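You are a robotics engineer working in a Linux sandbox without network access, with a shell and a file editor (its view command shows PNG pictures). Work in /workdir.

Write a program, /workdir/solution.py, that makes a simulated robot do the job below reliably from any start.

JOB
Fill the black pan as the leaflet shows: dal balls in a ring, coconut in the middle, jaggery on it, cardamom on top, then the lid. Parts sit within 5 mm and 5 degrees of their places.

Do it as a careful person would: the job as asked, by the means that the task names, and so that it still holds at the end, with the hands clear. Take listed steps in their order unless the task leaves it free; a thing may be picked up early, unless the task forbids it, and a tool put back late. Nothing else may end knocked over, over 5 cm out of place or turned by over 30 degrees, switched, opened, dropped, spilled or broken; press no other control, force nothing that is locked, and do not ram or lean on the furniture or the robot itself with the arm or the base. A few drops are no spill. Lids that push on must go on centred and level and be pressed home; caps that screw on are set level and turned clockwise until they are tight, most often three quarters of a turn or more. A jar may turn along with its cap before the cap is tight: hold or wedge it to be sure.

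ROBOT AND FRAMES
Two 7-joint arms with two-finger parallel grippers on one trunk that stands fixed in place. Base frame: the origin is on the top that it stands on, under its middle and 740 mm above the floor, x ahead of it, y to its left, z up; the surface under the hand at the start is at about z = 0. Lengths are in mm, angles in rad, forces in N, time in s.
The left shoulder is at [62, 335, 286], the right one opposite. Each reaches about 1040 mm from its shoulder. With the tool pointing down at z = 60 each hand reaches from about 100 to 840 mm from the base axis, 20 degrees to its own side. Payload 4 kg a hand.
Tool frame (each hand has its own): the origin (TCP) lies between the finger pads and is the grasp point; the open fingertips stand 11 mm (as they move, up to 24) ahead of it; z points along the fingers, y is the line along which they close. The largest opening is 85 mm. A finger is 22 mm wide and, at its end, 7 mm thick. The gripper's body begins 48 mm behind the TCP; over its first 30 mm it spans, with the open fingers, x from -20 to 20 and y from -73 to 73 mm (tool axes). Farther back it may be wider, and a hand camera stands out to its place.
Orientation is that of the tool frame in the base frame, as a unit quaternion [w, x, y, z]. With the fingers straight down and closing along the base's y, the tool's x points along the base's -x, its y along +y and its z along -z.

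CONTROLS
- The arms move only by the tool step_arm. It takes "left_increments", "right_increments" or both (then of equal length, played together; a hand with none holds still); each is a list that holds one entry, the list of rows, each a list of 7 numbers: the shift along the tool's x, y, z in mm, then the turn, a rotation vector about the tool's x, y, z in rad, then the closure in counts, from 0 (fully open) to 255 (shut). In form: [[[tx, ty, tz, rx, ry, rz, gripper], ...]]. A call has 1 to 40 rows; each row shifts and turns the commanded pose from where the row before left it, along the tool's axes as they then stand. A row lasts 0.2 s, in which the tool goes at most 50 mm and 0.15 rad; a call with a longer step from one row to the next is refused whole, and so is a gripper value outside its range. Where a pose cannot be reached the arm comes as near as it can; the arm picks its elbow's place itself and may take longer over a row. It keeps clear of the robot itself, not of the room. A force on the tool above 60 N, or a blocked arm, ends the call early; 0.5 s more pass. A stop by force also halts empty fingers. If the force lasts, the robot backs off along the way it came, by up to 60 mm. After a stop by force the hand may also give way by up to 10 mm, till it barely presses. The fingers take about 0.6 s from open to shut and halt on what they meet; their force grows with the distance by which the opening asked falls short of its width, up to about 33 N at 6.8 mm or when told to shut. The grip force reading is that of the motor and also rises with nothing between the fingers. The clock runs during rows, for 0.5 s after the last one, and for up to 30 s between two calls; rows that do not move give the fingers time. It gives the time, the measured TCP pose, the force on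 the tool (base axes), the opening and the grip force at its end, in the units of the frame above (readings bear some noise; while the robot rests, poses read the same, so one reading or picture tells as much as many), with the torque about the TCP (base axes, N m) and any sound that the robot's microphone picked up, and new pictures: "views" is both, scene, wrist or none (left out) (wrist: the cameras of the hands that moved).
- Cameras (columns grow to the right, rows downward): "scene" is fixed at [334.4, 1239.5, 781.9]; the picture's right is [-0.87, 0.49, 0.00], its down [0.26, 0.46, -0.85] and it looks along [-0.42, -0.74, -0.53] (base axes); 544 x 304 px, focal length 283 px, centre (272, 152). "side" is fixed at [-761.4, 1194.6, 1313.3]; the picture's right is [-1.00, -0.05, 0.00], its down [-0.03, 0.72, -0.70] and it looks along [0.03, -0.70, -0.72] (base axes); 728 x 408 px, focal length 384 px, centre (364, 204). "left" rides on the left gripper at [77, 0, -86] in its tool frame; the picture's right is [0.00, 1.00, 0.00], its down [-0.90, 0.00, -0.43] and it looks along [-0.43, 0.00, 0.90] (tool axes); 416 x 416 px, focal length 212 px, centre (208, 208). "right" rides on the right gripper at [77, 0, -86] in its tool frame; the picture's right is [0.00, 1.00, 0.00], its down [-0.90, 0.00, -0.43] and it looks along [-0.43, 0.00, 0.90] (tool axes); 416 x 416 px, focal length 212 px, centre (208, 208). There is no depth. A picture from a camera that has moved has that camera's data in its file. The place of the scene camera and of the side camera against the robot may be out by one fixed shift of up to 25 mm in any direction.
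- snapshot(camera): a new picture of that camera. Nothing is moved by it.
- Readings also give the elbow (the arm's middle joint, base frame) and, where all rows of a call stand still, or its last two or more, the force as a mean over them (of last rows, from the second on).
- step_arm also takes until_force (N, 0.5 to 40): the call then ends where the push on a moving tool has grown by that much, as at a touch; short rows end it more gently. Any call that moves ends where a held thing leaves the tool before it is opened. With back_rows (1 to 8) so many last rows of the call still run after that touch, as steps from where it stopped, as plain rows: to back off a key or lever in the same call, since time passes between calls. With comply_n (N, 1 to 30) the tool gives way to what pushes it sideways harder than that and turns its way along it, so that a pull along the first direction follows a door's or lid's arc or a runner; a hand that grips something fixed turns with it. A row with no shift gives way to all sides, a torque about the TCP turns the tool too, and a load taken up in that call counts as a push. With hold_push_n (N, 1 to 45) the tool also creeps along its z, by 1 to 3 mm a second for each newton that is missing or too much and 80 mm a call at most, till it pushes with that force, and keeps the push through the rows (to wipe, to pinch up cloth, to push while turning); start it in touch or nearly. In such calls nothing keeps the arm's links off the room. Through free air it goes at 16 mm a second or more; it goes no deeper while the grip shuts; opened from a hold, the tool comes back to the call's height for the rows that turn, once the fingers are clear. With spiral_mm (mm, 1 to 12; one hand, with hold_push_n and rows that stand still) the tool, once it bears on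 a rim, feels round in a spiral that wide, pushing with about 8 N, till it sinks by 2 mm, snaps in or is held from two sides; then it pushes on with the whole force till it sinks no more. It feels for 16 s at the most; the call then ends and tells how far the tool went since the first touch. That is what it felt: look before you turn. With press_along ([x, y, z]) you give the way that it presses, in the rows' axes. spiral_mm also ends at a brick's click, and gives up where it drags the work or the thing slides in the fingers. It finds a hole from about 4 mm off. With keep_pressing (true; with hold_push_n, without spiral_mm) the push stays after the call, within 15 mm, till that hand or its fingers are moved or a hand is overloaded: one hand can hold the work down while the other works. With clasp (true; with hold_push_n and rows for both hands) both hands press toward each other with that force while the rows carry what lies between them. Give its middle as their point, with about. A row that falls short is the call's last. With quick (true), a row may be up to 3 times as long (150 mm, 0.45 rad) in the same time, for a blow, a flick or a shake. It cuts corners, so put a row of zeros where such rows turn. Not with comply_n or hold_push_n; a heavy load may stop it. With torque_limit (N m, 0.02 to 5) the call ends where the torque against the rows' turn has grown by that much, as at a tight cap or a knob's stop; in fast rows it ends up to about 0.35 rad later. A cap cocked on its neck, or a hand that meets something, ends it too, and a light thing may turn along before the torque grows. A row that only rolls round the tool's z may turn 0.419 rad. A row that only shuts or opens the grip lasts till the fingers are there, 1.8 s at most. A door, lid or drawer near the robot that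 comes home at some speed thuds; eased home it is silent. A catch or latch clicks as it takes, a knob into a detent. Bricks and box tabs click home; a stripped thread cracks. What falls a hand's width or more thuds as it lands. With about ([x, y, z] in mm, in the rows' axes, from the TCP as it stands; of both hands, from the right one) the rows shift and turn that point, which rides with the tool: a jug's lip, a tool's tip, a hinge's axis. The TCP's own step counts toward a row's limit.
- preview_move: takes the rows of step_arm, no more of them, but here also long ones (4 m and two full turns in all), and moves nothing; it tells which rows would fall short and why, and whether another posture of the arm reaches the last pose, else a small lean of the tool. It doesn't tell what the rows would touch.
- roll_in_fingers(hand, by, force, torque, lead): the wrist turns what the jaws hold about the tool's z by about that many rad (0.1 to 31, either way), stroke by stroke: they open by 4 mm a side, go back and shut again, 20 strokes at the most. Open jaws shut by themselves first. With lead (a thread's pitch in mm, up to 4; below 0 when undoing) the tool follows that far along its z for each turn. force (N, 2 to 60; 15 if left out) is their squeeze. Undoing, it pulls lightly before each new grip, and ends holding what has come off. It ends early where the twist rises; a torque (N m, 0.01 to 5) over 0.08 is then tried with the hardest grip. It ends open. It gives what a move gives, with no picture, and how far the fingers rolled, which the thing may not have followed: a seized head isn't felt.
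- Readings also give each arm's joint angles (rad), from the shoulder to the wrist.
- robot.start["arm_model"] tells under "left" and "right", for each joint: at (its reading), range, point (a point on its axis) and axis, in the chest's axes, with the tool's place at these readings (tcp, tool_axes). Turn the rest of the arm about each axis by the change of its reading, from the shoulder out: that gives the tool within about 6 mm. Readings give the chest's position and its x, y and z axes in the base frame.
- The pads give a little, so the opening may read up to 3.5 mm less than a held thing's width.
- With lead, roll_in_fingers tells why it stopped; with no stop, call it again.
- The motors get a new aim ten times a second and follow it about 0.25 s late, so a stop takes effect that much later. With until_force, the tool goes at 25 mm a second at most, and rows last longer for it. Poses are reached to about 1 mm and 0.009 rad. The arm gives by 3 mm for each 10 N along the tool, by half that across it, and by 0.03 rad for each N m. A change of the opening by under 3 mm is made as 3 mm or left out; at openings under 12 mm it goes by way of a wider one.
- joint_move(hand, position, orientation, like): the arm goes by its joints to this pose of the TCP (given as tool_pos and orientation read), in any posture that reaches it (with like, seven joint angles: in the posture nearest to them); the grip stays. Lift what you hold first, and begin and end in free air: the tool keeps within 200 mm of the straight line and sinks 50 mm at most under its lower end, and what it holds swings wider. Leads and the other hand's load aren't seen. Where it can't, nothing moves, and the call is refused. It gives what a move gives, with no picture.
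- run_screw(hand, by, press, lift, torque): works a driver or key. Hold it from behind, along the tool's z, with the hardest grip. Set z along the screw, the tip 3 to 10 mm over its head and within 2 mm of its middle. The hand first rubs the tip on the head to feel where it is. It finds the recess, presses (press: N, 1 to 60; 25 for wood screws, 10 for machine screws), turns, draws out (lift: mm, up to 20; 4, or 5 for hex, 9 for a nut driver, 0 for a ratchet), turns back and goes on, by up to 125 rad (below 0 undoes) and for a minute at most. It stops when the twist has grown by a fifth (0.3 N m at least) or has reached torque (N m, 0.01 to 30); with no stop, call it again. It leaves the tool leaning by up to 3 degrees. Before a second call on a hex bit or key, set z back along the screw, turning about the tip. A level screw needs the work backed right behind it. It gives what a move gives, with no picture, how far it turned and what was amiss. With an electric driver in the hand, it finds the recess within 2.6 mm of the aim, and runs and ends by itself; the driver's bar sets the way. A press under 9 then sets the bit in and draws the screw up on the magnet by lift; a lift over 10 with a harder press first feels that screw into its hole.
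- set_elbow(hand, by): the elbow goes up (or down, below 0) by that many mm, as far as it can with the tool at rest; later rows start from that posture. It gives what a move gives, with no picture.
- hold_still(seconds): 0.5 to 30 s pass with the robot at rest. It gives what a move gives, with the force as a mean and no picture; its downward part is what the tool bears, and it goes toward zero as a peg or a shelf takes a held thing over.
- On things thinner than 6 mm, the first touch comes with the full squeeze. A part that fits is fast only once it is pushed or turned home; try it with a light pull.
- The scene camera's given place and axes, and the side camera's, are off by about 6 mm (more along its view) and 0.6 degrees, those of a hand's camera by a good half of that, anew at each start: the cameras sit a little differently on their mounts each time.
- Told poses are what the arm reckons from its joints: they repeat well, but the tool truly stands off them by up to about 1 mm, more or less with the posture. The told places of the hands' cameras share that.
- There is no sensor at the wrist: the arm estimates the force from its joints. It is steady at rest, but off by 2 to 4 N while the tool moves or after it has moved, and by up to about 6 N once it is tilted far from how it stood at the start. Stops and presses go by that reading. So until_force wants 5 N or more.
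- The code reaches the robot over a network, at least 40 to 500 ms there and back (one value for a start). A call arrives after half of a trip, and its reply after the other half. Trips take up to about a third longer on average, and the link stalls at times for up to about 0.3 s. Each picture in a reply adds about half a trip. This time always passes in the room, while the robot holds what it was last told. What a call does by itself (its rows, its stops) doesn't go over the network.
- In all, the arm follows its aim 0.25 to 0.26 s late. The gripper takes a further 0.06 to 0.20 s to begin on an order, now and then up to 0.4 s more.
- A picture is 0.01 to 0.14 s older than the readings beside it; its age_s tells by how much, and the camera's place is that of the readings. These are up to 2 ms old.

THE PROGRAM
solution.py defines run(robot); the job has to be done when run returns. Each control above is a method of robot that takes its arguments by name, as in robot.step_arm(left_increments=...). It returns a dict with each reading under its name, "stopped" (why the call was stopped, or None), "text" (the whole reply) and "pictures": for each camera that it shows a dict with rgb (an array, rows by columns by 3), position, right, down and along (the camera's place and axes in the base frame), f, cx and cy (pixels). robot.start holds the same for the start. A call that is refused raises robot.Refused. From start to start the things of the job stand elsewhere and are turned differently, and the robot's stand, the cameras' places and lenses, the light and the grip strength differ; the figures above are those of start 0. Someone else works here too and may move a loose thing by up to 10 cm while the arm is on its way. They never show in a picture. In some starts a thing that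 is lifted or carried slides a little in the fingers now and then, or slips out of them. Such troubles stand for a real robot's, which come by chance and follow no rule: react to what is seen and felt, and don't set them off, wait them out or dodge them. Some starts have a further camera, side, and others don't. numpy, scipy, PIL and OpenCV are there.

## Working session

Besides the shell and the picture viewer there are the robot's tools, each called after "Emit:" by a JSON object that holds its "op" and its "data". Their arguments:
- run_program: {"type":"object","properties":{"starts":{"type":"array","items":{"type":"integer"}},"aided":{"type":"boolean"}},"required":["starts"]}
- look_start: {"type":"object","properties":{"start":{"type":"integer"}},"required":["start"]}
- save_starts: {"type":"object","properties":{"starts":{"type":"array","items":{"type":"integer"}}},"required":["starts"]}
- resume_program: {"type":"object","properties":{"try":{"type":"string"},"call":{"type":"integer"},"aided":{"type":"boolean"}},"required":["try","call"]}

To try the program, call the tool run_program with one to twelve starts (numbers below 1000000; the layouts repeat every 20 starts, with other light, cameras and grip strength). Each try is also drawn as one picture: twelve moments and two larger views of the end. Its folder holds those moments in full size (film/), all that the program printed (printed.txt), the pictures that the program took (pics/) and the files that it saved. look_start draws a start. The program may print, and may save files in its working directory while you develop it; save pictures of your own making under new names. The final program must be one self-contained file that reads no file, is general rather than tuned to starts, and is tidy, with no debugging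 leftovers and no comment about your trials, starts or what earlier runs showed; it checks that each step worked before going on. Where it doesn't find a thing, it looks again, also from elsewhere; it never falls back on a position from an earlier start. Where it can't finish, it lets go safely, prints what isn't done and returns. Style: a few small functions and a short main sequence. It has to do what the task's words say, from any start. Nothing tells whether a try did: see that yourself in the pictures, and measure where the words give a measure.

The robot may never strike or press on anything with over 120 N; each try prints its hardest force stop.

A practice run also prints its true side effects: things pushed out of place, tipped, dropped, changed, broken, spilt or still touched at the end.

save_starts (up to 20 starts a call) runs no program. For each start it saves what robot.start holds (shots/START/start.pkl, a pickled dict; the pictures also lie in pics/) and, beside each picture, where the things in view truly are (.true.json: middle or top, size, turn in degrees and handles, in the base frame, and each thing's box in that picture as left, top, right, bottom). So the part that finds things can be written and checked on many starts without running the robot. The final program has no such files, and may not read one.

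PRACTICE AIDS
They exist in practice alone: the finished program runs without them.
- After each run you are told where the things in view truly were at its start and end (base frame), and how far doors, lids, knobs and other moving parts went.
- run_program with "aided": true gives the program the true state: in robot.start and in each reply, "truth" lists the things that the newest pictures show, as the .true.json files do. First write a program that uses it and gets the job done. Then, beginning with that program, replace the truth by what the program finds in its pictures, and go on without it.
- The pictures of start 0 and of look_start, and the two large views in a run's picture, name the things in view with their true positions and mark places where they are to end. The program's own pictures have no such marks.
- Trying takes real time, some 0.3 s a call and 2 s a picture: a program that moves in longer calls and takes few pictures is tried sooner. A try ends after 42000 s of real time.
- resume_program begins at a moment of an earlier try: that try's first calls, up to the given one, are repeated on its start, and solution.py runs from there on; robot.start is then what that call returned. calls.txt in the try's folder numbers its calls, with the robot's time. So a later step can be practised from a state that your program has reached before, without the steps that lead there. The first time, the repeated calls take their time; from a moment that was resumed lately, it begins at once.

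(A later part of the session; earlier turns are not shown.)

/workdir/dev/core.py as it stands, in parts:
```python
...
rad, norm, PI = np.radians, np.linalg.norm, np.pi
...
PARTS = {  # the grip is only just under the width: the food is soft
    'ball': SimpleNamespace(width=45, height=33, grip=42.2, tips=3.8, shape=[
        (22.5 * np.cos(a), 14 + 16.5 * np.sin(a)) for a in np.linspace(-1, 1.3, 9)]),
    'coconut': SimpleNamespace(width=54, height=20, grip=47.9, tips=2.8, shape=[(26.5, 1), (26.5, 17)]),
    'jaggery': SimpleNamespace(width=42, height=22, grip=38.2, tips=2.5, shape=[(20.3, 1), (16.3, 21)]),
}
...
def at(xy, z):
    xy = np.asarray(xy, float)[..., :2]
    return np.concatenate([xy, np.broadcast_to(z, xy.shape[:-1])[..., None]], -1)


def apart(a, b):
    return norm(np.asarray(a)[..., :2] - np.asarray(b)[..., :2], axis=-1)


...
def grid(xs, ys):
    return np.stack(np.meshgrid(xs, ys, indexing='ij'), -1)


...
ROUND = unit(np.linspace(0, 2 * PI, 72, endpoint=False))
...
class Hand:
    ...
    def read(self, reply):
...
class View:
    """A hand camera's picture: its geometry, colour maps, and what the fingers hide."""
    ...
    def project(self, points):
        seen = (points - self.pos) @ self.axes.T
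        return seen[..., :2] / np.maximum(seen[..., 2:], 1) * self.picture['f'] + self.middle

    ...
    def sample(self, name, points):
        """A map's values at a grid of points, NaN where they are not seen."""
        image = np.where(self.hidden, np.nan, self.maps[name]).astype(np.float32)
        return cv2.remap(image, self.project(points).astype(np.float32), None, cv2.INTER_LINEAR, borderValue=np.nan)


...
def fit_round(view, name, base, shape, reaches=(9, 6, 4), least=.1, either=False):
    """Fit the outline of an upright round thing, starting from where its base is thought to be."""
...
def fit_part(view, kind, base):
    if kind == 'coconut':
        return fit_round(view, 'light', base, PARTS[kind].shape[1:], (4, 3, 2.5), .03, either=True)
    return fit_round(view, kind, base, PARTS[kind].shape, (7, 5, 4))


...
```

```bash
cd /workdir; for r in 36 33; do echo == $r; awk '/TRUTH/{p=1} p' runs/024_start$r/trace.txt | cut -c1-230 | head -75; done; grep -h -E "pan \[|STOP|short" runs/024_start36/trace.txt | head -22 | cut -c1-150
```

```text
== 36
241  TRUTH ([251.0, -321.0, 4.0], 73.0, 114)
241  plan_pinch (T <pos=[ 252.2 -321.6    0. ] axis=-0.29> [0.  0.3 0.5 0.8 1.  1.3 1.6 1.8 2.1 2.4 2.6 2.9 3.1 3.4 3.7 3.9 4.2 4.5 4.7 5. ) -> <hand=L pos=[ 252.1 -324.6   24.8] yaw=4.69 tilt=[0. 0.] opening=28.42 gap=1.28 cost=2
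244  REACH  (row 21: the arm would meet the other arm; short by 12.0 mm and 0.035 rad) [432.  519.8 320.4] [ 430.2 -519.9  319.7]
245  REACH 1 (row 1: the arm would meet the other arm; short by 30.0 mm and 0.105 rad) [ 280.2 -178.7  318.4] [ 430.2 -519.9  319.7]
245  short L [ 252.1 -324.6  320.4] [ 28.5 146.   -2.2] {}
247  STOP 27 (left hand): the force on the tool changed by as much as was asked;
248  STOP 3 (left hand): the force on the tool changed by as much as was asked; 
248  short L [ 252.1 -324.6   24.8] [ 1.8  3.1 11. ] {'until_force': 6}
250  grip 28.42 28.10 0.10 [ 253.3 -319.9   91.2] 238.67
256  pod_from_above (R T [347.9 -51.7]) -> None
262  pod_from_above (R T [ 253.6 -321.3    0. ]) -> <pos=[ 252.  -321.3    0. ] axis=-0.34>
262  TRUTH ([251.0, -321.0, 4.0], 73.0, 114)
262  plan_pinch (T <pos=[ 252.  -321.3    0. ] axis=-0.34> [0.  0.3 0.5 0.8 1.  1.3 1.6 1.8 2.1 2.4 2.6 2.9 3.1 3.4 3.7 3.9 4.2 4.5 4.7 5. ) -> <hand=L pos=[ 251.6 -326.8   24.8] yaw=4.64 tilt=[0. 0.] opening=28.42 gap=-0.50 cost=
265  REACH 1 (row 21: the arm would meet the other arm; short by 23.0 mm and 0.07 rad) [430.1 519.8 319.9] [ 429.9 -520.2  320.3]
266  REACH 1 (row 1: the arm would meet the other arm; short by 33.0 mm and 0.105 rad) [ 284.6 -167.6  319.9] [ 429.9 -520.2  320.3]
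266  short L [ 251.6 -326.8  319.9] [ 32.9 159.2  -0.3] {}
268  STOP 28 (left hand): the force on the tool changed by as much as was asked;
269  STOP 3 (left hand): the force on the tool changed by as much as was asked; 
269  short L [ 251.6 -326.8   24.8] [ 0.4  4.5 10.8] {'until_force': 6}
271  grip 28.42 28.10 0.20 [ 251.5 -321.6   91.6] 234.26
272  REACH w 3 (row 3: the arm would meet the other arm; short by 19.0 mm and 0.0 rad) [ 251.5 -321.6   91.6] [ 429.9 -520.2  320.3]
273  REACH w 1 (row 1: the arm would meet the other arm; short by 19.0 mm and 0.0 rad) [ 251.5 -321.3  152.5] [ 429.9 -520.2  320.3]
273  short L [ 251.5 -321.6  171.6] [  0.1   0.3 -19.1] {}
277  pod_from_above (R T [345.1 -54.3]) -> None
283  pod_from_above (R T [ 254.2 -323.6    0. ]) -> <pos=[ 252.  -323.4    0. ] axis=-0.28>
283  TRUTH ([252.0, -323.0, 4.0], 75.0, 114)
283  plan_pinch (T <pos=[ 252.  -323.4    0. ] axis=-0.28> [0.  0.3 0.5 0.8 1.  1.3 1.6 1.8 2.1 2.4 2.6 2.9 3.1 3.4 3.7 3.9 4.2 4.5 4.7 5. ) -> <hand=L pos=[ 251.9 -328.9   24.8] yaw=4.69 tilt=[0. 0.] opening=28.42 gap=0.28 cost=3
286  REACH oint 4, 6 at its end (1 is at the shoulder); short by 7.0 mm and 0.017 rad) [429.7 518.4 321.7] [ 430.2 -520.7  319.3]
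287  REACH oint 4, 6 at its end (1 is at the shoulder); short by 21.0 mm and 0.07 rad) [ 260.1 -287.9  318. ] [ 430.2 -520.7  319.3]
287  short L [ 251.9 -328.9  321.7] [ 7.9 41.2 -2.8] {}
289  STOP 20 (left hand): the force on the tool changed by as much as was asked;
290  STOP 3 (left hand): the force on the tool changed by as much as was asked; 
290  short L [ 251.9 -328.9   24.8] [ 0.9  1.1 11. ] {'until_force': 6}
292  grip 28.42 28.10 0.20 [ 252.9 -327.5   91.5] 260.34
297  pod_from_above (R T [343.6 -56.3]) -> None
303  pod_from_above (R T [ 253.7 -325.     0. ]) -> <pos=[ 252.2 -324.6    0. ] axis=-0.25>
303  TRUTH ([252.0, -324.0, 4.0], 77.0, 114)
303  plan_pinch (T <pos=[ 252.2 -324.6    0. ] axis=-0.25> [0.  0.3 0.5 0.8 1.  1.3 1.6 1.8 2.1 2.4 2.6 2.9 3.1 3.4 3.7 3.9 4.2 4.5 4.7 5. ) -> <hand=L pos=[ 252.3 -332.6   24.8] yaw=4.72 tilt=[0. 0.] opening=28.42 gap=2.23 cost=2
308  short R [ 430. -520.  320.] [0.9 2.1 1.4] {}
309  REACH int 4, 6 at its end (1 is at the shoulder); short by 11.0 mm and 0.035 rad) [429.4 520.5 319.2] [ 430.9 -517.9  321.4]
310  REACH int 4, 6 at its end (1 is at the shoulder); short by 22.0 mm and 0.087 rad) [ 260.7 -289.1  312.3] [ 430.9 -517.9  321.4]
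310  short L [ 252.3 -332.6  319.2] [ 8.4 43.5 -6.9] {}
312  STOP 19 (left hand): the force on the tool changed by as much as was asked;
314  grip 19.30 20.50 4.20 [ 252.6 -333.3   26.2] 261.24
319   grip 28.50 28.10 0.00 [342.6 -57.8  30.2] 66.01
320  set_aside (L T 20.50 5) -> None
325  pod_from_above (R T [342.5 -57.9]) -> <pos=[340.2 -66.9   4.2] axis=-0.49>
325  TRUTH ([339.0, -65.0, 8.0], -118.0, 114)
325  plan_pinch (T <pos=[340.2 -66.9   4.2] axis=-0.49> [0.  0.3 0.5 0.8 1.  1.3 1.6 1.8 2.1 2.4 2.6 2.9 3.1 3.4 3.7 3.9 4.2 4.5 4.7 5. ) -> <hand=R pos=[340.2 -66.9  29. ] yaw=-0.49 tilt=[0. 0.] opening=17.00 gap=20.12 cost=0.10 
329  STOP 1 (right hand): the force on the tool passed its limit at 60 N (the re
330  grip 5.50 6.80 3.50 [340.1 -67.2  31.4] -28.13
331  STOP 3 (right hand): the held thing left the tool; the commanded pose is no
335  grip 17.00 17.60 0.10 [340.2 -67.7  92.1] -28.24
338  pod_from_above (R T [342.5 -57.9]) -> <pos=[339.2 -65.9   4.2] axis=-0.49>
338  TRUTH ([338.0, -65.0, 8.0], -118.0, 114)
338  plan_pinch (T <pos=[339.2 -65.9   4.2] axis=-0.49> [0.  0.3 0.5 0.8 1.  1.3 1.6 1.8 2.1 2.4 2.6 2.9 3.1 3.4 3.7 3.9 4.2 4.5 4.7 5. ) -> <hand=R pos=[339.2 -65.9  29. ] yaw=-0.49 tilt=[0. 0.] opening=17.00 gap=19.70 cost=0.10 
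342  REACH : joint 1 at its end (1 is at the shoulder); short by 5.0 mm and 0.017 rad) [430.3 518.8 319. ] [341.3 -67.1  30.3]
342  short R [339.2 -65.9  29. ] [ 2.2 -1.1  1.5] {'until_force': 6}
343  grip 5.50 5.00 2.70 [341.9 -66.6  32.6] -28.60
347  grip 17.00 16.90 0.10 [341.3 -67.   89.6] -28.49
350  pod_from_above (R T [342.5 -57.9]) -> <pos=[339.9 -65.1   4.2] axis=-0.48>
350  TRUTH ([339.0, -64.0, 8.0], -119.0, 114)
350  plan_pinch (T <pos=[339.9 -65.1   4.2] axis=-0.48> [0.  0.3 0.5 0.8 1.  1.3 1.6 1.8 2.1 2.4 2.6 2.9 3.1 3.4 3.7 3.9 4.2 4.5 4.7 5. ) -> <hand=R pos=[339.9 -65.1  29. ] yaw=-0.48 tilt=[0. 0.] opening=17.00 gap=18.80 cost=0.10 
354  REACH  1: joint 1 at its end (1 is at the shoulder); short by 5.0 mm and 0.0 rad) [430.3 518.8 319. ] [341.3 -67.2  30.7]
354  short R [339.9 -65.1  29. ] [ 1.5 -2.2  1.9] {'until_force': 6}
355  STOP 1 (right hand): the held thing left the tool; the commanded pose is no
356  STOP 1 (right hand): the held thing left the tool; the commanded pose is no
356  grip 5.50 6.10 0.70 [341.5 -67.3  35.6] -27.77
360  grip 17.00 16.90 0.10 [341.3 -67.2  91.9] -27.77
363  pod_from_above (R T [342.5 -57.9]) -> <pos=[340.9 -64.7   4.2] axis=-0.47>
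363  TRUTH ([340.0, -64.0, 8.0], -117.0, 114)
363  plan_pinch (T <pos=[340.9 -64.7   4.2] axis=-0.47> [0.  0.3 0.5 0.8 1.  1.3 1.6 1.8 2.1 2.4 2.6 2.9 3.1 3.4 3.7 3.9 4.2 4.5 4.7 5. ) -> <hand=R pos=[340.9 -64.7  29. ] yaw=-0.47 tilt=[0. 0.] opening=17.00 gap=18.86 cost=0.10 
367  grip 5.50 7.60 27.10 [342.1 -66.1  29.8] -26.82
371  STOP 9 (right hand): the arm was blocked (forearm on something outside); th
371  short R [ 364.6 -135.3  150. ] [-10.1  40.2  -0.7] {}
== 33
241  TRUTH ([249.0, -525.0, 4.0], 100.0, 180)
241  plan_pinch (T <pos=[ 249.7 -524.8    0. ] axis=0.17> [0.  0.3 0.5 0.8 1.  1.3 1.6 1.8 2.1 2.4 2.6 2.9 3.1 3.4 3.7 3.9 4.2 4.5 4.7 5. ) -> <hand=R pos=[ 250.  -521.8   24.8] yaw=-1.67 tilt=[0. 0.] opening=28.42 gap=-0.05 cost=
245  grip 19.30 20.30 2.00 [ 250.3 -521.9   25.1] -95.27
249   grip 28.30 28.00 0.10 [ 398.7 -251.5   31. ] -107.09
250  set_aside (R T 20.50 5) -> None
253  pod_from_above (R T [ 398.2 -252.1]) -> <pos=[ 399.  -254.6    4.2] axis=0.00>
253  TRUTH None
253  plan_pinch (T <pos=[ 399.  -254.6    4.2] axis=0.00> [0.  0.3 0.5 0.8 1.  1.3 1.6 1.8 2.1 2.4 2.6 2.9 3.1 3.4 3.7 3.9 4.2 4.5 4.7 5. ) -> <hand=R pos=[ 399.  -254.6   29. ] yaw=0.00 tilt=[0. 0.] opening=17.00 gap=24.01 cost=0
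257  grip 5.50 8.30 15.40 [ 398.  -254.7   28.3] 0.34
269  V ([418.0, -317.0, 136.0], 0.0, 137) 8.30 56.64 side -1
273    grip 16.30 16.00 0.00 [ 398.1 -252.    30.9] -106.99
274   set_aside (R T 20.50 5) -> None
277   pod_from_above (R T [ 397.9 -251.6  100.9]) -> <pos=[ 399.5 -251.9    4.2] axis=1.28>
277   plan_pinch (T <pos=[ 399.5 -251.9    4.2] axis=1.28>) -> <hand=R pos=[ 399.5 -251.9   29. ] yaw=-0.29 tilt=[0. 0.] opening=29.00 gap=10.86 cost=6.25 square=False>
281   grip 19.30 20.30 2.80 [ 399.4 -251.5   28.4] -16.55
285    grip 28.30 28.50 0.00 [ 392.6 -271.4   26.8] -106.86
286   set_aside (R T 20.50 13.50 1.15) -> None
286  roll_over (R T -1) -> None
289  pod_from_above (R T [ 398.2 -252.1]) -> <pos=[ 398.8 -253.     4.2] axis=-0.33>
289  TRUTH ([398.0, -252.0, 8.0], -107.0, 114)
289  plan_pinch (T <pos=[ 398.8 -253.     4.2] axis=-0.33> [0.  0.3 0.5 0.8 1.  1.3 1.6 1.8 2.1 2.4 2.6 2.9 3.1 3.4 3.7 3.9 4.2 4.5 4.7 5. ) -> <hand=R pos=[ 398.8 -253.    29. ] yaw=-0.33 tilt=[0. 0.] opening=17.00 gap=16.05 cost
293  STOP 1 (right hand): the force on the tool passed its limit at 60 N (the re
294  grip 5.50 8.30 16.20 [ 399.4 -253.    30.5] -18.76
304  V ([418.0, -315.0, 133.0], 178.0, 137) 8.30 52.21 side 1
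307    STOP 17 (right hand): the force on the tool changed by as much as was asked
309    grip 16.30 16.30 0.00 [ 398.  -251.8   29.6] -107.09
310   set_aside (R T 20.50 5) -> None
313   pod_from_above (R T [ 398.  -251.9  100.2]) -> <pos=[ 399.  -252.9    4.2] axis=1.27>
313   plan_pinch (T <pos=[ 399.  -252.9    4.2] axis=1.27>) -> <hand=R pos=[ 399.  -252.9   29. ] yaw=-3.44 tilt=[0. 0.] opening=29.00 gap=11.67 cost=6.38 square=False>
317   grip 19.30 20.30 2.70 [ 399.2 -253.    29.2] -197.02
45     pan [303.5 168.7] 44.05 off [99 99 99 99 99 99 99 99] ((coconut [222. 168.]))
70     pan [303.6 168.5] 44.05 off [ 2.9 68.  99.  99.  99.  67.3 99.  99. ] ((coconut [222. 170.]))
95     pan [303.5 168.6] 44.04 off [ 2.7  3.6 72.1 99.  99.  67.4 99.  99. ] 
110     pan [303.6 168.6] 44.02 off [ 2.8  3.6 71.5 99.  99.  67.3 99.  99. ] 
125     pan [303.4 168.7] 43.99 off [ 2.8  4.1 72.4 99.  99.  67.2 99.  99. ] 
143     pan [303.3 168.6] 44.04 off [ 2.8  3.9  1.4 69.7 99.  67.2 99.  99. ] 
161     pan [303.4 168.6] 44.04 off [ 2.7  4.2  1.5  1.9 67.2 67.3 99.  99. ] 
179     pan [303.6 168.5] 44.01 off [ 2.8  3.9  1.5  2.   3.1 66.1 99.  99. ] 
198     pan [303.3 168.6] 44.02 off [ 2.8  4.   1.4  2.   3.1  0.9 99.  99. ] 
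216     pan [303.6 168.6] 44.01 off [ 2.7  3.9  1.3  2.   3.2  0.9  1.6 99. ] 
226   STOP 1 (right hand): the held thing left the tool; the commanded pose is no
235     pan [303.2 168.8] 43.97 off [2.6 3.9 1.3 2.1 3.1 0.7 1.7 2.3] 
244  REACH  (row 21: the arm would meet the other arm; short by 12.0 mm and 0.035 rad) [432.  519.8 320.4] [ 430.2 -519.9  319.7]
245  REACH 1 (row 1: the arm would meet the other arm; short by 30.0 mm and 0.105 rad) [ 280.2 -178.7  318.4] [ 430.2 -519.9  319.7]
245  short L [ 252.1 -324.6  320.4] [ 28.5 146.   -2.2] {}
247  STOP 27 (left hand): the force on the tool changed by as much as was asked;
248  STOP 3 (left hand): the force on the tool changed by as much as was asked; 
248  short L [ 252.1 -324.6   24.8] [ 1.8  3.1 11. ] {'until_force': 6}
265  REACH 1 (row 21: the arm would meet the other arm; short by 23.0 mm and 0.07 rad) [430.1 519.8 319.9] [ 429.9 -520.2  320.3]
266  REACH 1 (row 1: the arm would meet the other arm; short by 33.0 mm and 0.105 rad) [ 284.6 -167.6  319.9] [ 429.9 -520.2  320.3]
266  short L [ 251.6 -326.8  319.9] [ 32.9 159.2  -0.3] {}
268  STOP 28 (left hand): the force on the tool changed by as much as was asked;
```

```bash
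cd /workdir && for r in 36 33; do echo == $r; awk '/TRUTH/{exit} {print}' runs/024_start$r/trace.txt | grep -E "solve|grip|pan \[|fit_top" | cut -c1-130 | awk '{$1=$1};1'; done
```

```text
== 36
21 solve_mount ([304.1 164.8]) -> ([-1.8 3.6 4.9 0. -0. -0. ] 0.49)
39 solve_mount ([306.7 167.7]) -> ([-2. -2.2 4.1 -0. -0. 0. ] 0.42)
45 pan [303.5 168.7] 44.05 off [99 99 99 99 99 99 99 99] ((coconut [222. 168.]))
52 fit_toppled (coconut [222. 168.] 4.90) -> None
61 grip 42.20 43.60 3.20 [387. -59.7 30.2] 5.04
66 grip 51 51.10 0.10 [363.1 201.7 31.9] 25.29
70 pan [303.6 168.5] 44.05 off [ 2.9 68. 99. 99. 99. 67.3 99. 99. ] ((coconut [222. 170.]))
77 fit_toppled (coconut [222. 170.] 4.90) -> None
86 grip 42.20 43.60 2.90 [312. -60.7 31.4] 2.29
91 grip 51 50.80 0.10 [304.7 237.4 31. ] -88.06
95 pan [303.5 168.6] 44.04 off [ 2.7 3.6 72.1 99. 99. 67.4 99. 99. ]
101 grip 42.20 43.20 3.30 [305.8 237.2 31.8] -88.30
106 grip 51 50.80 0.10 [304. 237.2 31.2] -88.30
110 pan [303.6 168.6] 44.02 off [ 2.8 3.6 71.5 99. 99. 67.3 99. 99. ]
116 grip 42.20 43.20 3.80 [305.6 237.2 30.5] -88.22
121 grip 51 50.80 0.00 [305.3 237.4 32.2] -88.70
125 pan [303.4 168.7] 43.99 off [ 2.8 4.1 72.4 99. 99. 67.2 99. 99. ]
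134 grip 42.20 43.60 4.00 [235.4 -61.2 29.6] 1.83
139 grip 51 50.80 0.10 [243.6 203.9 31.7] -23.65
143 pan [303.3 168.6] 44.04 off [ 2.8 3.9 1.4 69.7 99. 67.2 99. 99. ]
152 grip 42.20 43.60 3.80 [ 310.3 -135. 31.5] -26.71
157 grip 51 50.80 0.00 [244.2 135.1 31.9] 23.18
161 pan [303.4 168.6] 44.04 off [ 2.7 4.2 1.5 1.9 67.2 67.3 99. 99. ]
170 grip 42.20 43.60 3.70 [ 386. -136.5 29.8] -24.49
175 grip 51 50.80 0.00 [302.3 98.6 31. ] -84.09
179 pan [303.6 168.5] 44.01 off [ 2.8 3.9 1.5 2. 3.1 66.1 99. 99. ]
189 grip 42.20 43.60 4.00 [ 236.6 -136. 29.8] -17.02
194 grip 51 50.80 0.10 [362.9 132.8 30.9] -28.13
198 pan [303.3 168.6] 44.02 off [ 2.8 4. 1.4 2. 3.1 0.9 99. 99. ]
207 grip 47.90 49.00 3.00 [ 375. -235. 27.9] -48.16
212 grip 60 59.80 0.00 [303.7 167.5 29.1] -1.03
216 pan [303.6 168.6] 44.01 off [ 2.7 3.9 1.3 2. 3.2 0.9 1.6 99. ]
225 grip 38.20 38.90 12.60 [ 288. -213.2 29.4] -37.70
231 grip 48 48.20 0.00 [304.4 167.4 50.9] -1.15
235 pan [303.2 168.8] 43.97 off [2.6 3.9 1.3 2.1 3.1 0.7 1.7 2.3]
== 33
22 solve_mount ([370.1 -39.5]) -> ([-1.8 0. -0.1 -0. -0. -0. ] 0.69)
39 solve_mount ([369.6 -39.4]) -> ([ 1.3 1.3 6.4 -0. 0. 0. ] 0.48)
45 pan [372.4 -40.7] 42.52 off [99 99 99 99 99 99 99 99]
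54 grip 42.20 44.00 2.30 [ 285.6 -261.4 29.8] -37.60
59 grip 51 51.20 0.10 [432.6 -9.8 31. ] -154.46
63 pan [372.2 -40.7] 42.47 off [ 4.1 72.5 99. 99. 99. 69.3 99. 99. ]
69 grip 42.20 44.00 2.60 [433.8 -7.4 30.2] -154.59
74 grip 51 50.40 0.00 [433.3 -8.3 30.6] 15.76
78 pan [372.4 -40.7] 42.48 off [ 1.4 70.3 99. 99. 99. 68.8 99. 99. ]
87 grip 42.20 43.50 2.00 [ 360. -261.8 29. ] -51.54
92 grip 51 51.20 0.20 [376.7 28.1 32.6] -96.32
96 pan [372. -40.8] 42.48 off [ 1.5 4.2 73.1 99. 99. 68.8 99. 99. ]
102 grip 42.20 43.50 2.30 [376.7 29.6 29.6] -96.40
107 grip 51 51.20 0.10 [373.7 28.6 31.2] -96.40
111 pan [372.1 -40.6] 42.45 off [ 1.4 1.8 70.4 99. 99. 68.8 99. 99. ]
121 grip 42.20 44.00 2.50 [ 434.8 -262.4 29.4] -34.30
126 grip 51 51.20 0.10 [314.5 -4. 30.7] -22.73
130 pan [372.5 -40.8] 42.53 off [ 1.3 2. 0.8 69.8 99. 68.8 99. 99. ]
139 grip 42.20 44.00 2.20 [ 287.8 -336.3 30.8] -25.79
144 grip 51 51.20 0.00 [313.3 -72. 31.6] 20.41
148 pan [372.2 -40.7] 42.48 off [ 1.4 1.8 0.7 2.7 68.5 68.6 99. 99. ]
157 grip 42.20 44.00 2.60 [ 358.7 -334.6 29.8] -66.17
162 grip 51 50.40 0.10 [ 369.3 -110. 31.1] -89.51
166 pan [371.9 -40.6] 42.42 off [ 1.2 1.6 0.5 2.9 2.2 67.2 99. 99. ]
175 grip 42.20 44.00 1.70 [ 434.4 -335.4 29.6] -26.13
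180 grip 51 51.20 0.10 [428.4 -77.3 31.3] -30.74
184 pan [372. -40.6] 42.43 off [ 1.5 1.7 0.5 2.9 2.3 2.5 99. 99. ]
193 grip 47.90 49.60 2.70 [ 423.2 -433.6 28.4] -90.97
198 grip 60 60.00 0.00 [373. -41. 30.3] -62.42
202 pan [371.9 -40.7] 42.44 off [ 1.4 1.8 0.5 2.8 2.3 2.8 3.2 99. ]
208 grip 47.90 49.60 2.50 [375.8 -42.3 29. ] -32.77
213 grip 60 60.00 0.10 [372.3 -41. 29.1] -62.10
217 pan [372. -40.4] 42.45 off [ 1.3 1.7 0.5 2.7 2.3 2.5 1.6 99. ]
226 grip 38.20 39.70 3.10 [ 336.5 -412. 28.1] -81.56
231 grip 48 48.30 0.10 [372.2 -41.7 50.4] -22.49
235 pan [372.1 -40.5] 42.46 off [1.5 1.7 0.6 3. 2.4 2.4 1.7 2.5]
```

```bash
cd /workdir && cat > dev/off.py <<'E'
import sys,glob,json,pickle,os,numpy as np
from PIL import Image
exec(open('/workdir/dev/core.py').read()+open('/workdir/dev/podpart.py').read()+open('/workdir/dev/lidpart.py').read())
np.set_printoptions(precision=1,suppress=True,linewidth=200)
def state(d,n=None):
    fs=sorted(glob.glob(d+'/state*.pkl'),key=lambda f:int(f.split('state')[-1][:-4] or 0))
    return pickle.load(open(fs[0] if n is None else fs[n],'rb'))
def load(f,st,width=85):
    j=json.load(open(f[:-4]+'.json')); p={k:np.array(v) if isinstance(v,list) else v for k,v in j.items()}
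    p['rgb']=np.array(Image.open(f).convert('RGB'))
    m,c=st[1][0 if 'left' in os.path.basename(f) else 1][:2]
    ax=np.array([-.9*p['down']-.43*p['along'],p['right'],-.43*p['down']+.9*p['along']]).T
    h=SimpleNamespace(mount=m,floor_colour=c,width=width,axes=ax,pos=p['position']-ax@[77,0,-86])
    return View(p,h)
E
cat runs/024_start33/pics/052_right.json 2>/dev/null | head -c 600; ls runs/024_start33/pics | head -30 | tr '\n' ' '
cat > dev/t13.py <<'E'
exec(open('/workdir/dev/off.py').read())
rows=[]
for d,x0,y0,pan in (('runs/024_start33',283,-260,(408,-7,-92)),('runs/024_start36',233,-60,(338,203,-91))):
    st=state(d); balls=[np.array([x0+75*i,y0-75*j,4.2]) for i in range(3) for j in range(2)]
    for f in sorted(glob.glob(d+'/pics/*_right.png'))[1:]:
        v=load(f,st)
        for k,b in enumerate(balls):
            px=v.project(b+[0,0,16])
            if not(40<px[0]<376 and 40<px[1]<235): continue
            fit=fit_part(v,'ball',b)
            if fit.quality<.5 or apart(fit.pos,b)>7: continue
            r=(b-v.pos); u=r[:2]/norm(r[:2]); e=(fit.pos-b)[:2]
            rows.append([x0,k,norm(r[:2])/(-r[2]-16),-r[2],*u,*e,fit.grown,fit.quality,e@u])
R=np.array(rows); pickle.dump(R,open('dev/r13.pkl','wb'))
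for x0 in (283,233):
  for k in range(6):
    s=R[(R[:,0]==x0)&(R[:,1]==k)]
    print(x0,k,' | '.join(f'{r[2]:.2f} h{r[3]:.0f} u{np.degrees(np.arctan2(r[5],r[4])):.0f} ({r[6]:.1f},{r[7]:.1f}) g{r[8]:.1f}' for r in s[[0,-1]]),len(s))
A=np.zeros((2*len(R),5)); b=np.zeros(2*len(R))
for i,r in enumerate(R):
    o=0 if r[0]==283 else 2
    A[2*i,o]=A[2*i+1,o+1]=1; A[2*i:2*i+2,4]=r[2]*r[4:6]; b[2*i:2*i+2]=r[6:8]
x=np.linalg.lstsq(A,b,rcond=None)[0]; print(x,(A@x-b).std())
E
python3 dev/t13.py
```

```text
000_left.json 000_left.png 000_right.json 000_right.png 000_scene.json 000_scene.png 000_side.json 000_side.png 013_left.json 013_left.png 017_left.json 017_left.png 021_left.json 021_left.png 024_left.json 024_left.png 028_left.json 028_left.png 035_right.json 035_right.png 039_right.json 039_right.png 043_right.json 043_right.png 046_right.json 046_right.png 050_right.json 050_right.png 054_right.json 054_right.png 283 0 0.77 h356 u-103 (0.1,0.2) g0.3 | 0.46 h165 u-44 (1.8,-1.4) g1.6 4
283 1 0.98 h356 u-100 (-0.6,1.0) g-0.3 | 0.42 h171 u-32 (2.1,-1.3) g1.2 8
283 2 0.75 h356 u-86 (-0.2,0.4) g0.0 | 0.49 h164 u-54 (1.8,-1.8) g1.4 5
283 3 0.16 h356 u-55 (0.2,-0.0) g-2.1 | 0.49 h164 u-68 (0.3,-0.2) g0.9 8
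283 4 0.32 h356 u16 (0.7,-0.3) g-1.8 | 0.49 h163 u-37 (1.7,-1.6) g1.3 5
283 5 0.34 h356 u-23 (0.6,-0.8) g-1.8 | 0.48 h164 u-26 (2.0,-1.0) g0.7 8
233 0 0.77 h356 u-98 (2.4,0.6) g-0.1 | 0.51 h163 u5 (2.4,0.1) g0.5 8
233 1 0.99 h356 u-96 (2.6,1.3) g-0.3 | 0.51 h165 u-15 (3.1,-1.3) g1.2 12
233 2 0.77 h356 u-81 (2.2,1.8) g-0.4 | 0.51 h164 u4 (3.6,-0.7) g1.0 6
233 3 0.21 h356 u-7 (1.2,-0.1) g-1.7 | 0.50 h165 u-26 (2.6,-0.7) g1.2 8
233 4 0.48 h356 u24 (0.4,0.2) g-1.5 | 0.51 h166 u6 (2.9,-0.2) g0.8 3
233 5 0.43 h356 u-4 (1.2,-0.2) g-0.8 | 0.51 h165 u-23 (3.1,-0.9) g0.8 8
[ 0.7 -0.3  1.7 -0.3  0. ] 0.7073667171271123
```

```bash
cd /workdir && cat > dev/t14.py <<'E'
exec(open('/workdir/dev/off.py').read())
ims=[]
for d,x0,y0,o in (('runs/024_start33',283,-260,(.6,-.3)),('runs/024_start36',233,-60,(1.3,-.2))):
    st=state(d); balls=[np.array([x0+75*i+o[0],y0-75*j+o[1],4.2]) for i in range(3) for j in range(2)]; n=0
    for f in sorted(glob.glob(d+'/pics/*_right.png'))[1:]:
        v=load(f,st,59)
        if v.pos[2]>180 or n>2: continue
        for b in balls:
            px=v.project(b+[0,0,16])
            if abs(px[0]-208)<10 and 190<px[1]<240 and fit_part(v,'ball',b).quality>.5:
                im=cv2.resize(v.picture['rgb'][150:290,138:278],None,fx=4,fy=4,interpolation=cv2.INTER_CUBIC); n+=1
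                pts=np.concatenate([b+at(ROUND*r,z) for r,z in PARTS['ball'].shape])
                h=cv2.convexHull((((v.project(pts)-[138,150])+.5)*4).astype(np.int32)); cv2.polylines(im,[h],True,(0,255,255),1)
                for p in fit_part(v,'ball',b).points: cv2.circle(im,tuple((((v.project(p)-[138,150])+.5)*4).astype(int).tolist()),2,(255,0,0),-1)
                ims.append(im)
Image.fromarray(np.vstack([np.hstack(ims[:3]),np.hstack(ims[3:6])])).resize((1260,840)).save('v/s.png')
E
python3 dev/t14.py
```

```text
(no output)
```

View /workdir/v/s.png

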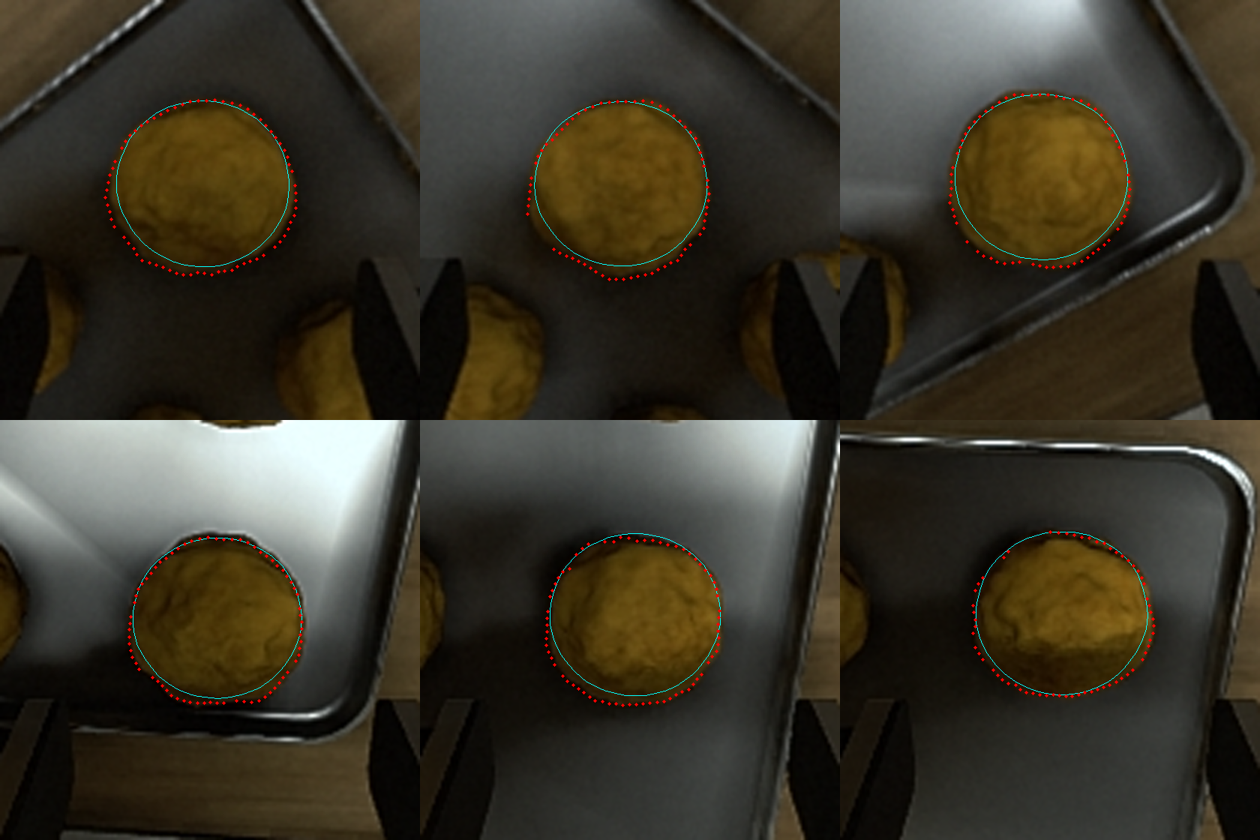

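```bash
cd /workdir && cat > dev/t15.py <<'E'
exec(open('/workdir/dev/off.py').read())
np.set_printoptions(precision=2)
V=[]
for d,x0,y0 in (('runs/024_start33',283,-260),('runs/024_start36',233,-60)):
    st=state(d); balls=[np.array([x0+75*i,y0-75*j,4.2]) for i in range(3) for j in range(2)]
    for f in sorted(glob.glob(d+'/pics/*_right.png'))[1:]:
        v=load(f,st,59); c=st[1][1][1]; lin=v.rgb*c[1]/c
        v.maps['lin']=(lin[...,0]-lin[...,2])/60; v.maps['sq']=np.sqrt(np.maximum(v.maps['lin'],0))
        for k,b in enumerate(balls):
            px=v.project(b+[0,0,16])
            if 40<px[0]<376 and 40<px[1]<235:
                fit=fit_part(v,'ball',b)
                if fit.quality>.5 and apart(fit.pos,b)<7: V.append((x0,v,b))
for name in ('ball','lin','sq'):
  for zc,zh in ((14,16.5),(16,16.5),(17.5,16.5)):
    shape=[(22.5*np.cos(a),zc+zh*np.sin(a)) for a in np.linspace(-1,1.3,9)]
    R=[]
    for x0,v,b in V:
        fit=fit_round(v,name,b,shape,(7,5,4)); r=b-v.pos; u=r[:2]/norm(r[:2])
        R.append([x0,norm(r[:2])/(-r[2]-16),-r[2],*u,*(fit.pos-b)[:2],fit.grown,fit.quality])
    R=np.array(R); e=R[:,5:7]-np.where(R[:,:1]==283,[.6,-.3],[1.3,-.2]); al=(e*R[:,3:5]).sum(1); near=R[:,2]<180; top=(R[:,1]<.45)&~near
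    print(name,zc,'hover along %.2f sd %.2f g %.1f| steep %.2f sd %.2f g %.1f| other %.2f sd %.2f'%(al[near].mean(),e[near].std(0).mean(),R[near,7].mean(),al[top].mean(),e[top].std(0).mean(),R[top,7].mean(),al[~near&~top].mean(),e[~near&~top].std(0).mean()),'q',R[:,8].min().round(2),R[:,8].mean().round(2))
E
python3 dev/t15.py
```

```text
ball 14 hover along 1.10 sd 0.66 g 0.9| steep 0.02 sd 0.32 g -1.4| other -1.01 sd 0.84 q 0.54 0.82
ball 16 hover along 0.08 sd 0.68 g 0.5| steep -0.47 sd 0.41 g -1.5| other -2.58 sd 1.39 q 0.55 0.82
ball 17.5 hover along -0.68 sd 0.89 g 0.3| steep -0.84 sd 0.60 g -1.6| other -3.75 sd 1.86 q 0.55 0.82
lin 14 hover along 1.25 sd 0.83 g 0.9| steep 0.52 sd 0.56 g -0.2| other 1.34 sd 1.18 q 0.58 0.83
lin 16 hover along 0.18 sd 0.58 g 0.6| steep 0.02 sd 0.35 g -0.4| other -0.24 sd 0.92 q 0.61 0.83
lin 17.5 hover along -0.58 sd 0.70 g 0.3| steep -0.35 sd 0.34 g -0.5| other -1.39 sd 1.05 q 0.61 0.83
sq 14 hover along 0.97 sd 0.61 g 1.5| steep 0.50 sd 0.51 g 1.1| other 1.06 sd 1.32 q 0.52 0.78
sq 16 hover along -0.05 sd 0.56 g 1.2| steep -0.01 sd 0.33 g 0.9| other -0.56 sd 1.13 q 0.52 0.79
sq 17.5 hover along -0.81 sd 0.77 g 0.9| steep -0.37 sd 0.36 g 0.8| other -1.78 sd 1.32 q 0.55 0.79
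```

```bash
cd /workdir && cat > dev/t16.py <<'E'
exec(open('/workdir/dev/off.py').read())
ims=[]
for d in sys.argv[1:]:
  if not os.path.exists(d+'/v.pkl'): continue
  for g in pickle.load(open(d+'/v.pkl','rb')):
    h=SimpleNamespace(mount=g['mount'],floor_colour=g['col'],width=85,axes=g['laxes'],pos=g['lpos'])
    v=View(g['pic'],h); pod=g['pos']+20.5*g['axes'][:,2]
    around=grid(*[np.arange(-14,14.1,.1)]*2); P=pod+around@[g['axes'][:,2],g['axes'][:,1]]
    px=v.project(P).astype(np.float32); im=cv2.remap(g['pic']['rgb'],px,None,cv2.INTER_LINEAR)
    im=(255*(im/255)**.6).astype(np.uint8); m=(np.nan_to_num(v.sample('pod',P))*255).astype(np.uint8)
    cv2.putText(im,f"{g['before'] and g['before'][2]} {g['truth'] and g['truth'][1:]} w{g['w']}",(3,14),0,.45,(255,255,0))
    ims.append(np.vstack([im,np.dstack([m]*3)]))
n=6
while len(ims)%n: ims.append(ims[0]*0)
Image.fromarray(np.vstack([np.hstack(ims[k:k+n]) for k in range(0,len(ims),n)])).save('v/s.png')
E
python3 dev/t16.py runs/024_start33 runs/024_start36; awk '/TRUTH/{p=1} p' runs/024_start36/trace.txt | tail -n +76 | cut -c1-150 | grep -v plan_pinch
```

```text
379  V ([350.0, -84.0, 131.0], 134.0, 98) 7.60 14.92 side -1
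382    REACH  8: joint 1 at its end (1 is at the shoulder); short by 6.0 mm and 0.0 rad) [429.7 521.3 320.5] [341.9 -57.7 111. ]
383    REACH  5: joint 1 at its end (1 is at the shoulder); short by 5.0 mm and 0.0 rad) [429.7 521.3 320.5] [343.8 -58.7  78.1]
384    REACH  2: joint 1 at its end (1 is at the shoulder); short by 5.0 mm and 0.0 rad) [429.7 521.3 320.5] [343.9 -59.6  58.4]
385    REACH : joint 1 at its end (1 is at the shoulder); short by 5.0 mm and 0.017 rad) [429.7 521.3 320.5] [345.1 -59.7  53. ]
385    short R [342.5 -57.9  29.7] [ 3.2 -2.6 19. ] {'until_force': 6}
386    grip 15.60 15.50 0.00 [345.8 -60.5  48.8] -76.60
387   set_aside (R T 20.50 5) -> None
390   pod_from_above (R T [346.1 -60.1 118.8]) -> <pos=[362.5 -60.1   4.2] axis=1.37>
394   grip 19.30 20.50 3.10 [362.5 -59.5  28.9] -11.82
396    STOP 11 (right hand): the arm was blocked (forearm on something outside); t
396    short R [347. -76. 110.] [ 4.3  7.1 -6.3] {}
397    STOP 12 (right hand): the arm was blocked (forearm on something outside); t
397    short R [347. -76.  26.] [-1.7  5.3 30.4] {'until_force': 6}
398    grip 28.50 28.40 0.20 [345.4 -70.6  56.5] -53.41
399   set_aside (R T 20.50 13.50 1.15) -> None
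399  roll_over (R T -1) -> None
401  pod_from_above (R T [342.5 -57.9]) -> <pos=[329.  -47.8   4.2] axis=0.63>
401  TRUTH ([328.0, -47.0, 8.0], 126.0, 116)
403  REACH 1: joint 1 at its end (1 is at the shoulder); short by 30.0 mm and 0.0 rad) [429.7 521.3 320.5] [328.7 -49.8 144.3]
403  short R [329.  -47.8 115. ] [-0.1 -2.  29.4] {}
404  REACH  3: joint 1 at its end (1 is at the shoulder); short by 5.0 mm and 0.0 rad) [429.7 521.3 320.5] [328.9 -49.8 144.4]
405  REACH  2: joint 1 at its end (1 is at the shoulder); short by 5.0 mm and 0.0 rad) [429.7 521.3 320.5] [329.2 -49.8 135.6]
406  REACH : joint 1 at its end (1 is at the shoulder); short by 6.0 mm and 0.017 rad) [429.7 521.3 320.5] [330.4 -50.  130.6]
407  REACH : joint 1 at its end (1 is at the shoulder); short by 6.0 mm and 0.017 rad) [429.7 521.3 320.5] [332.4 -50.2 121.7]
407  short R [329.  -47.8  29. ] [ 4.8 -3.3 83.2] {'until_force': 6}
408  REACH 2: joint 1 at its end (1 is at the shoulder); short by 11.0 mm and 0.0 rad) [429.7 521.3 320.5] [333.8 -51.1 112.2]
409  REACH : joint 1 at its end (1 is at the shoulder); short by 7.0 mm and 0.017 rad) [429.7 521.3 320.5] [335.  -50.6 102.9]
410  REACH : joint 1 at its end (1 is at the shoulder); short by 6.0 mm and 0.017 rad) [429.7 521.3 320.5] [335.5 -50.9  98.6]
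410  short R [333.8 -51.1  92. ] [ 2.  -0.6  5.5] {}
411  grip 17.00 17.30 0.10 [335.7 -51.4  97.5] -144.98
413  STOP 7 (right hand): the arm was blocked (forearm on something outside); th
413  short R [ 430. -520.  320.] [-58.5 302.5 -85.8] {}
```

View /workdir/v/s.png

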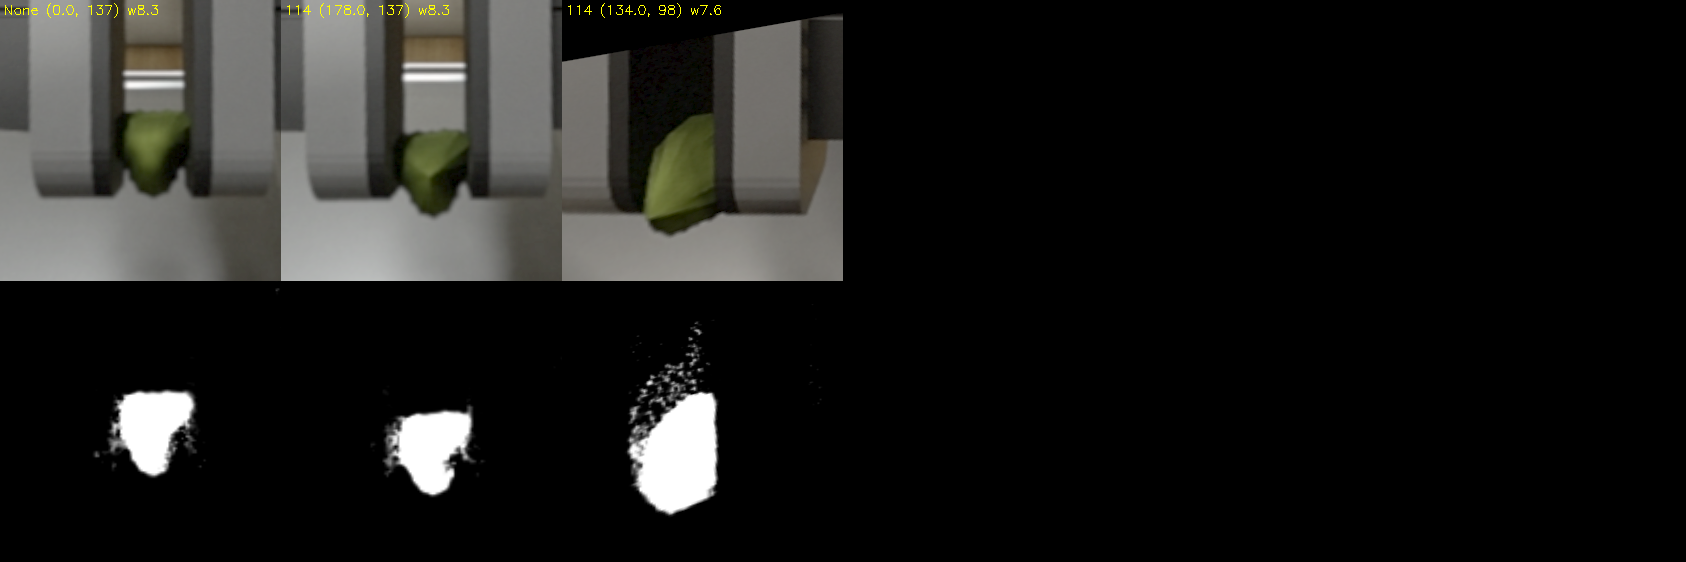

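View /workdir/runs/024_start36/film.png

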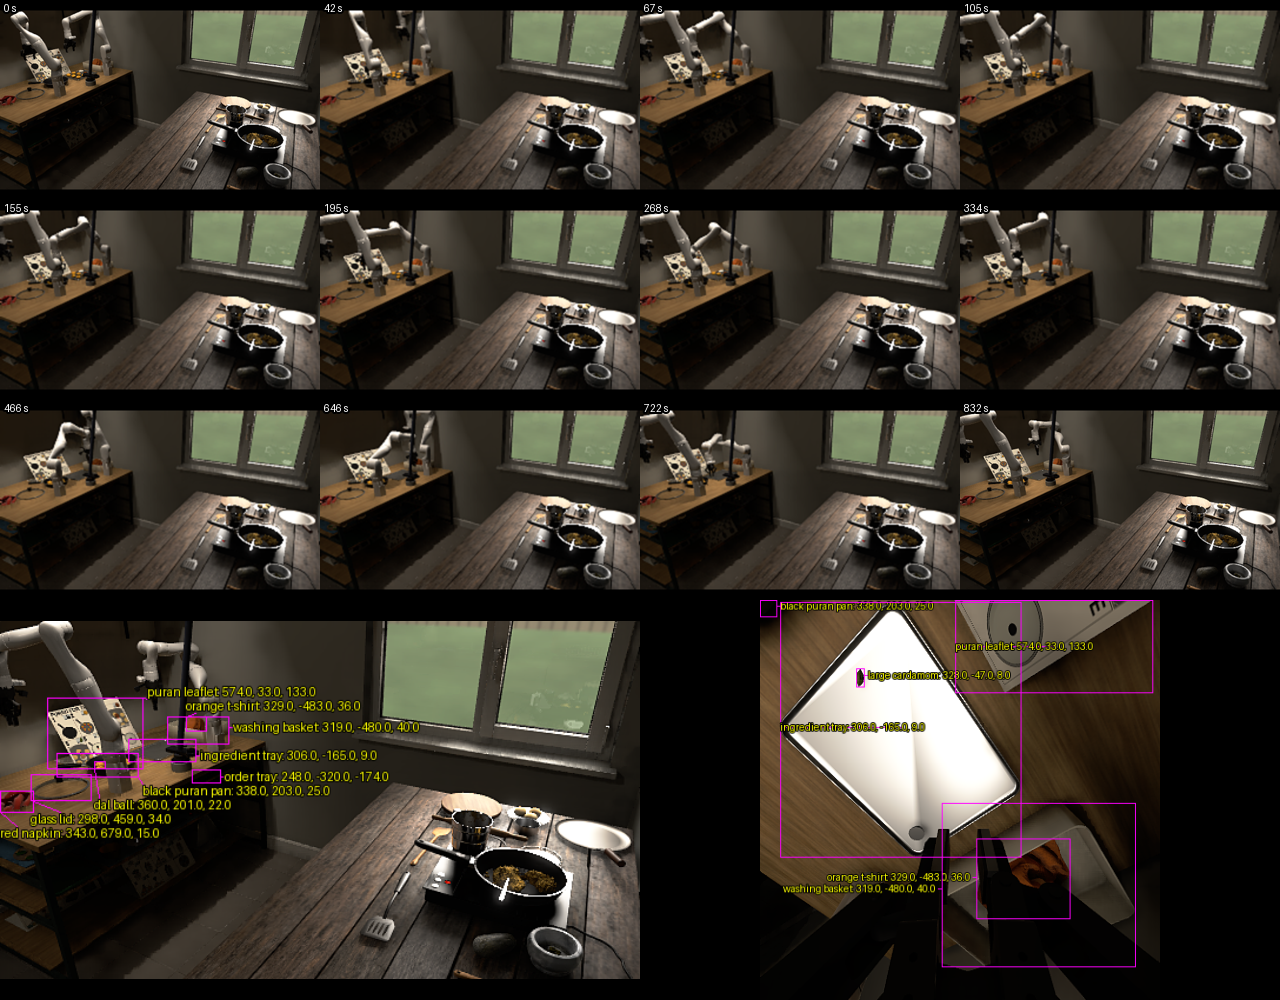

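```bash
cd /workdir && python3 - <<'E'
import pickle,numpy as np
s=pickle.load(open('shots/0/start.pkl','rb'))
for h in ('left','right'):
    m=s['arm_model'][h]
    print(h,[(j['range']) for j in (m['joints'] if 'joints' in m else m)])
print([k for k in s])
E
```

```text
Traceback (most recent call last):
  File "<stdin>", line 5, in <module>
TypeError: string indices must be integers, not 'str'
```

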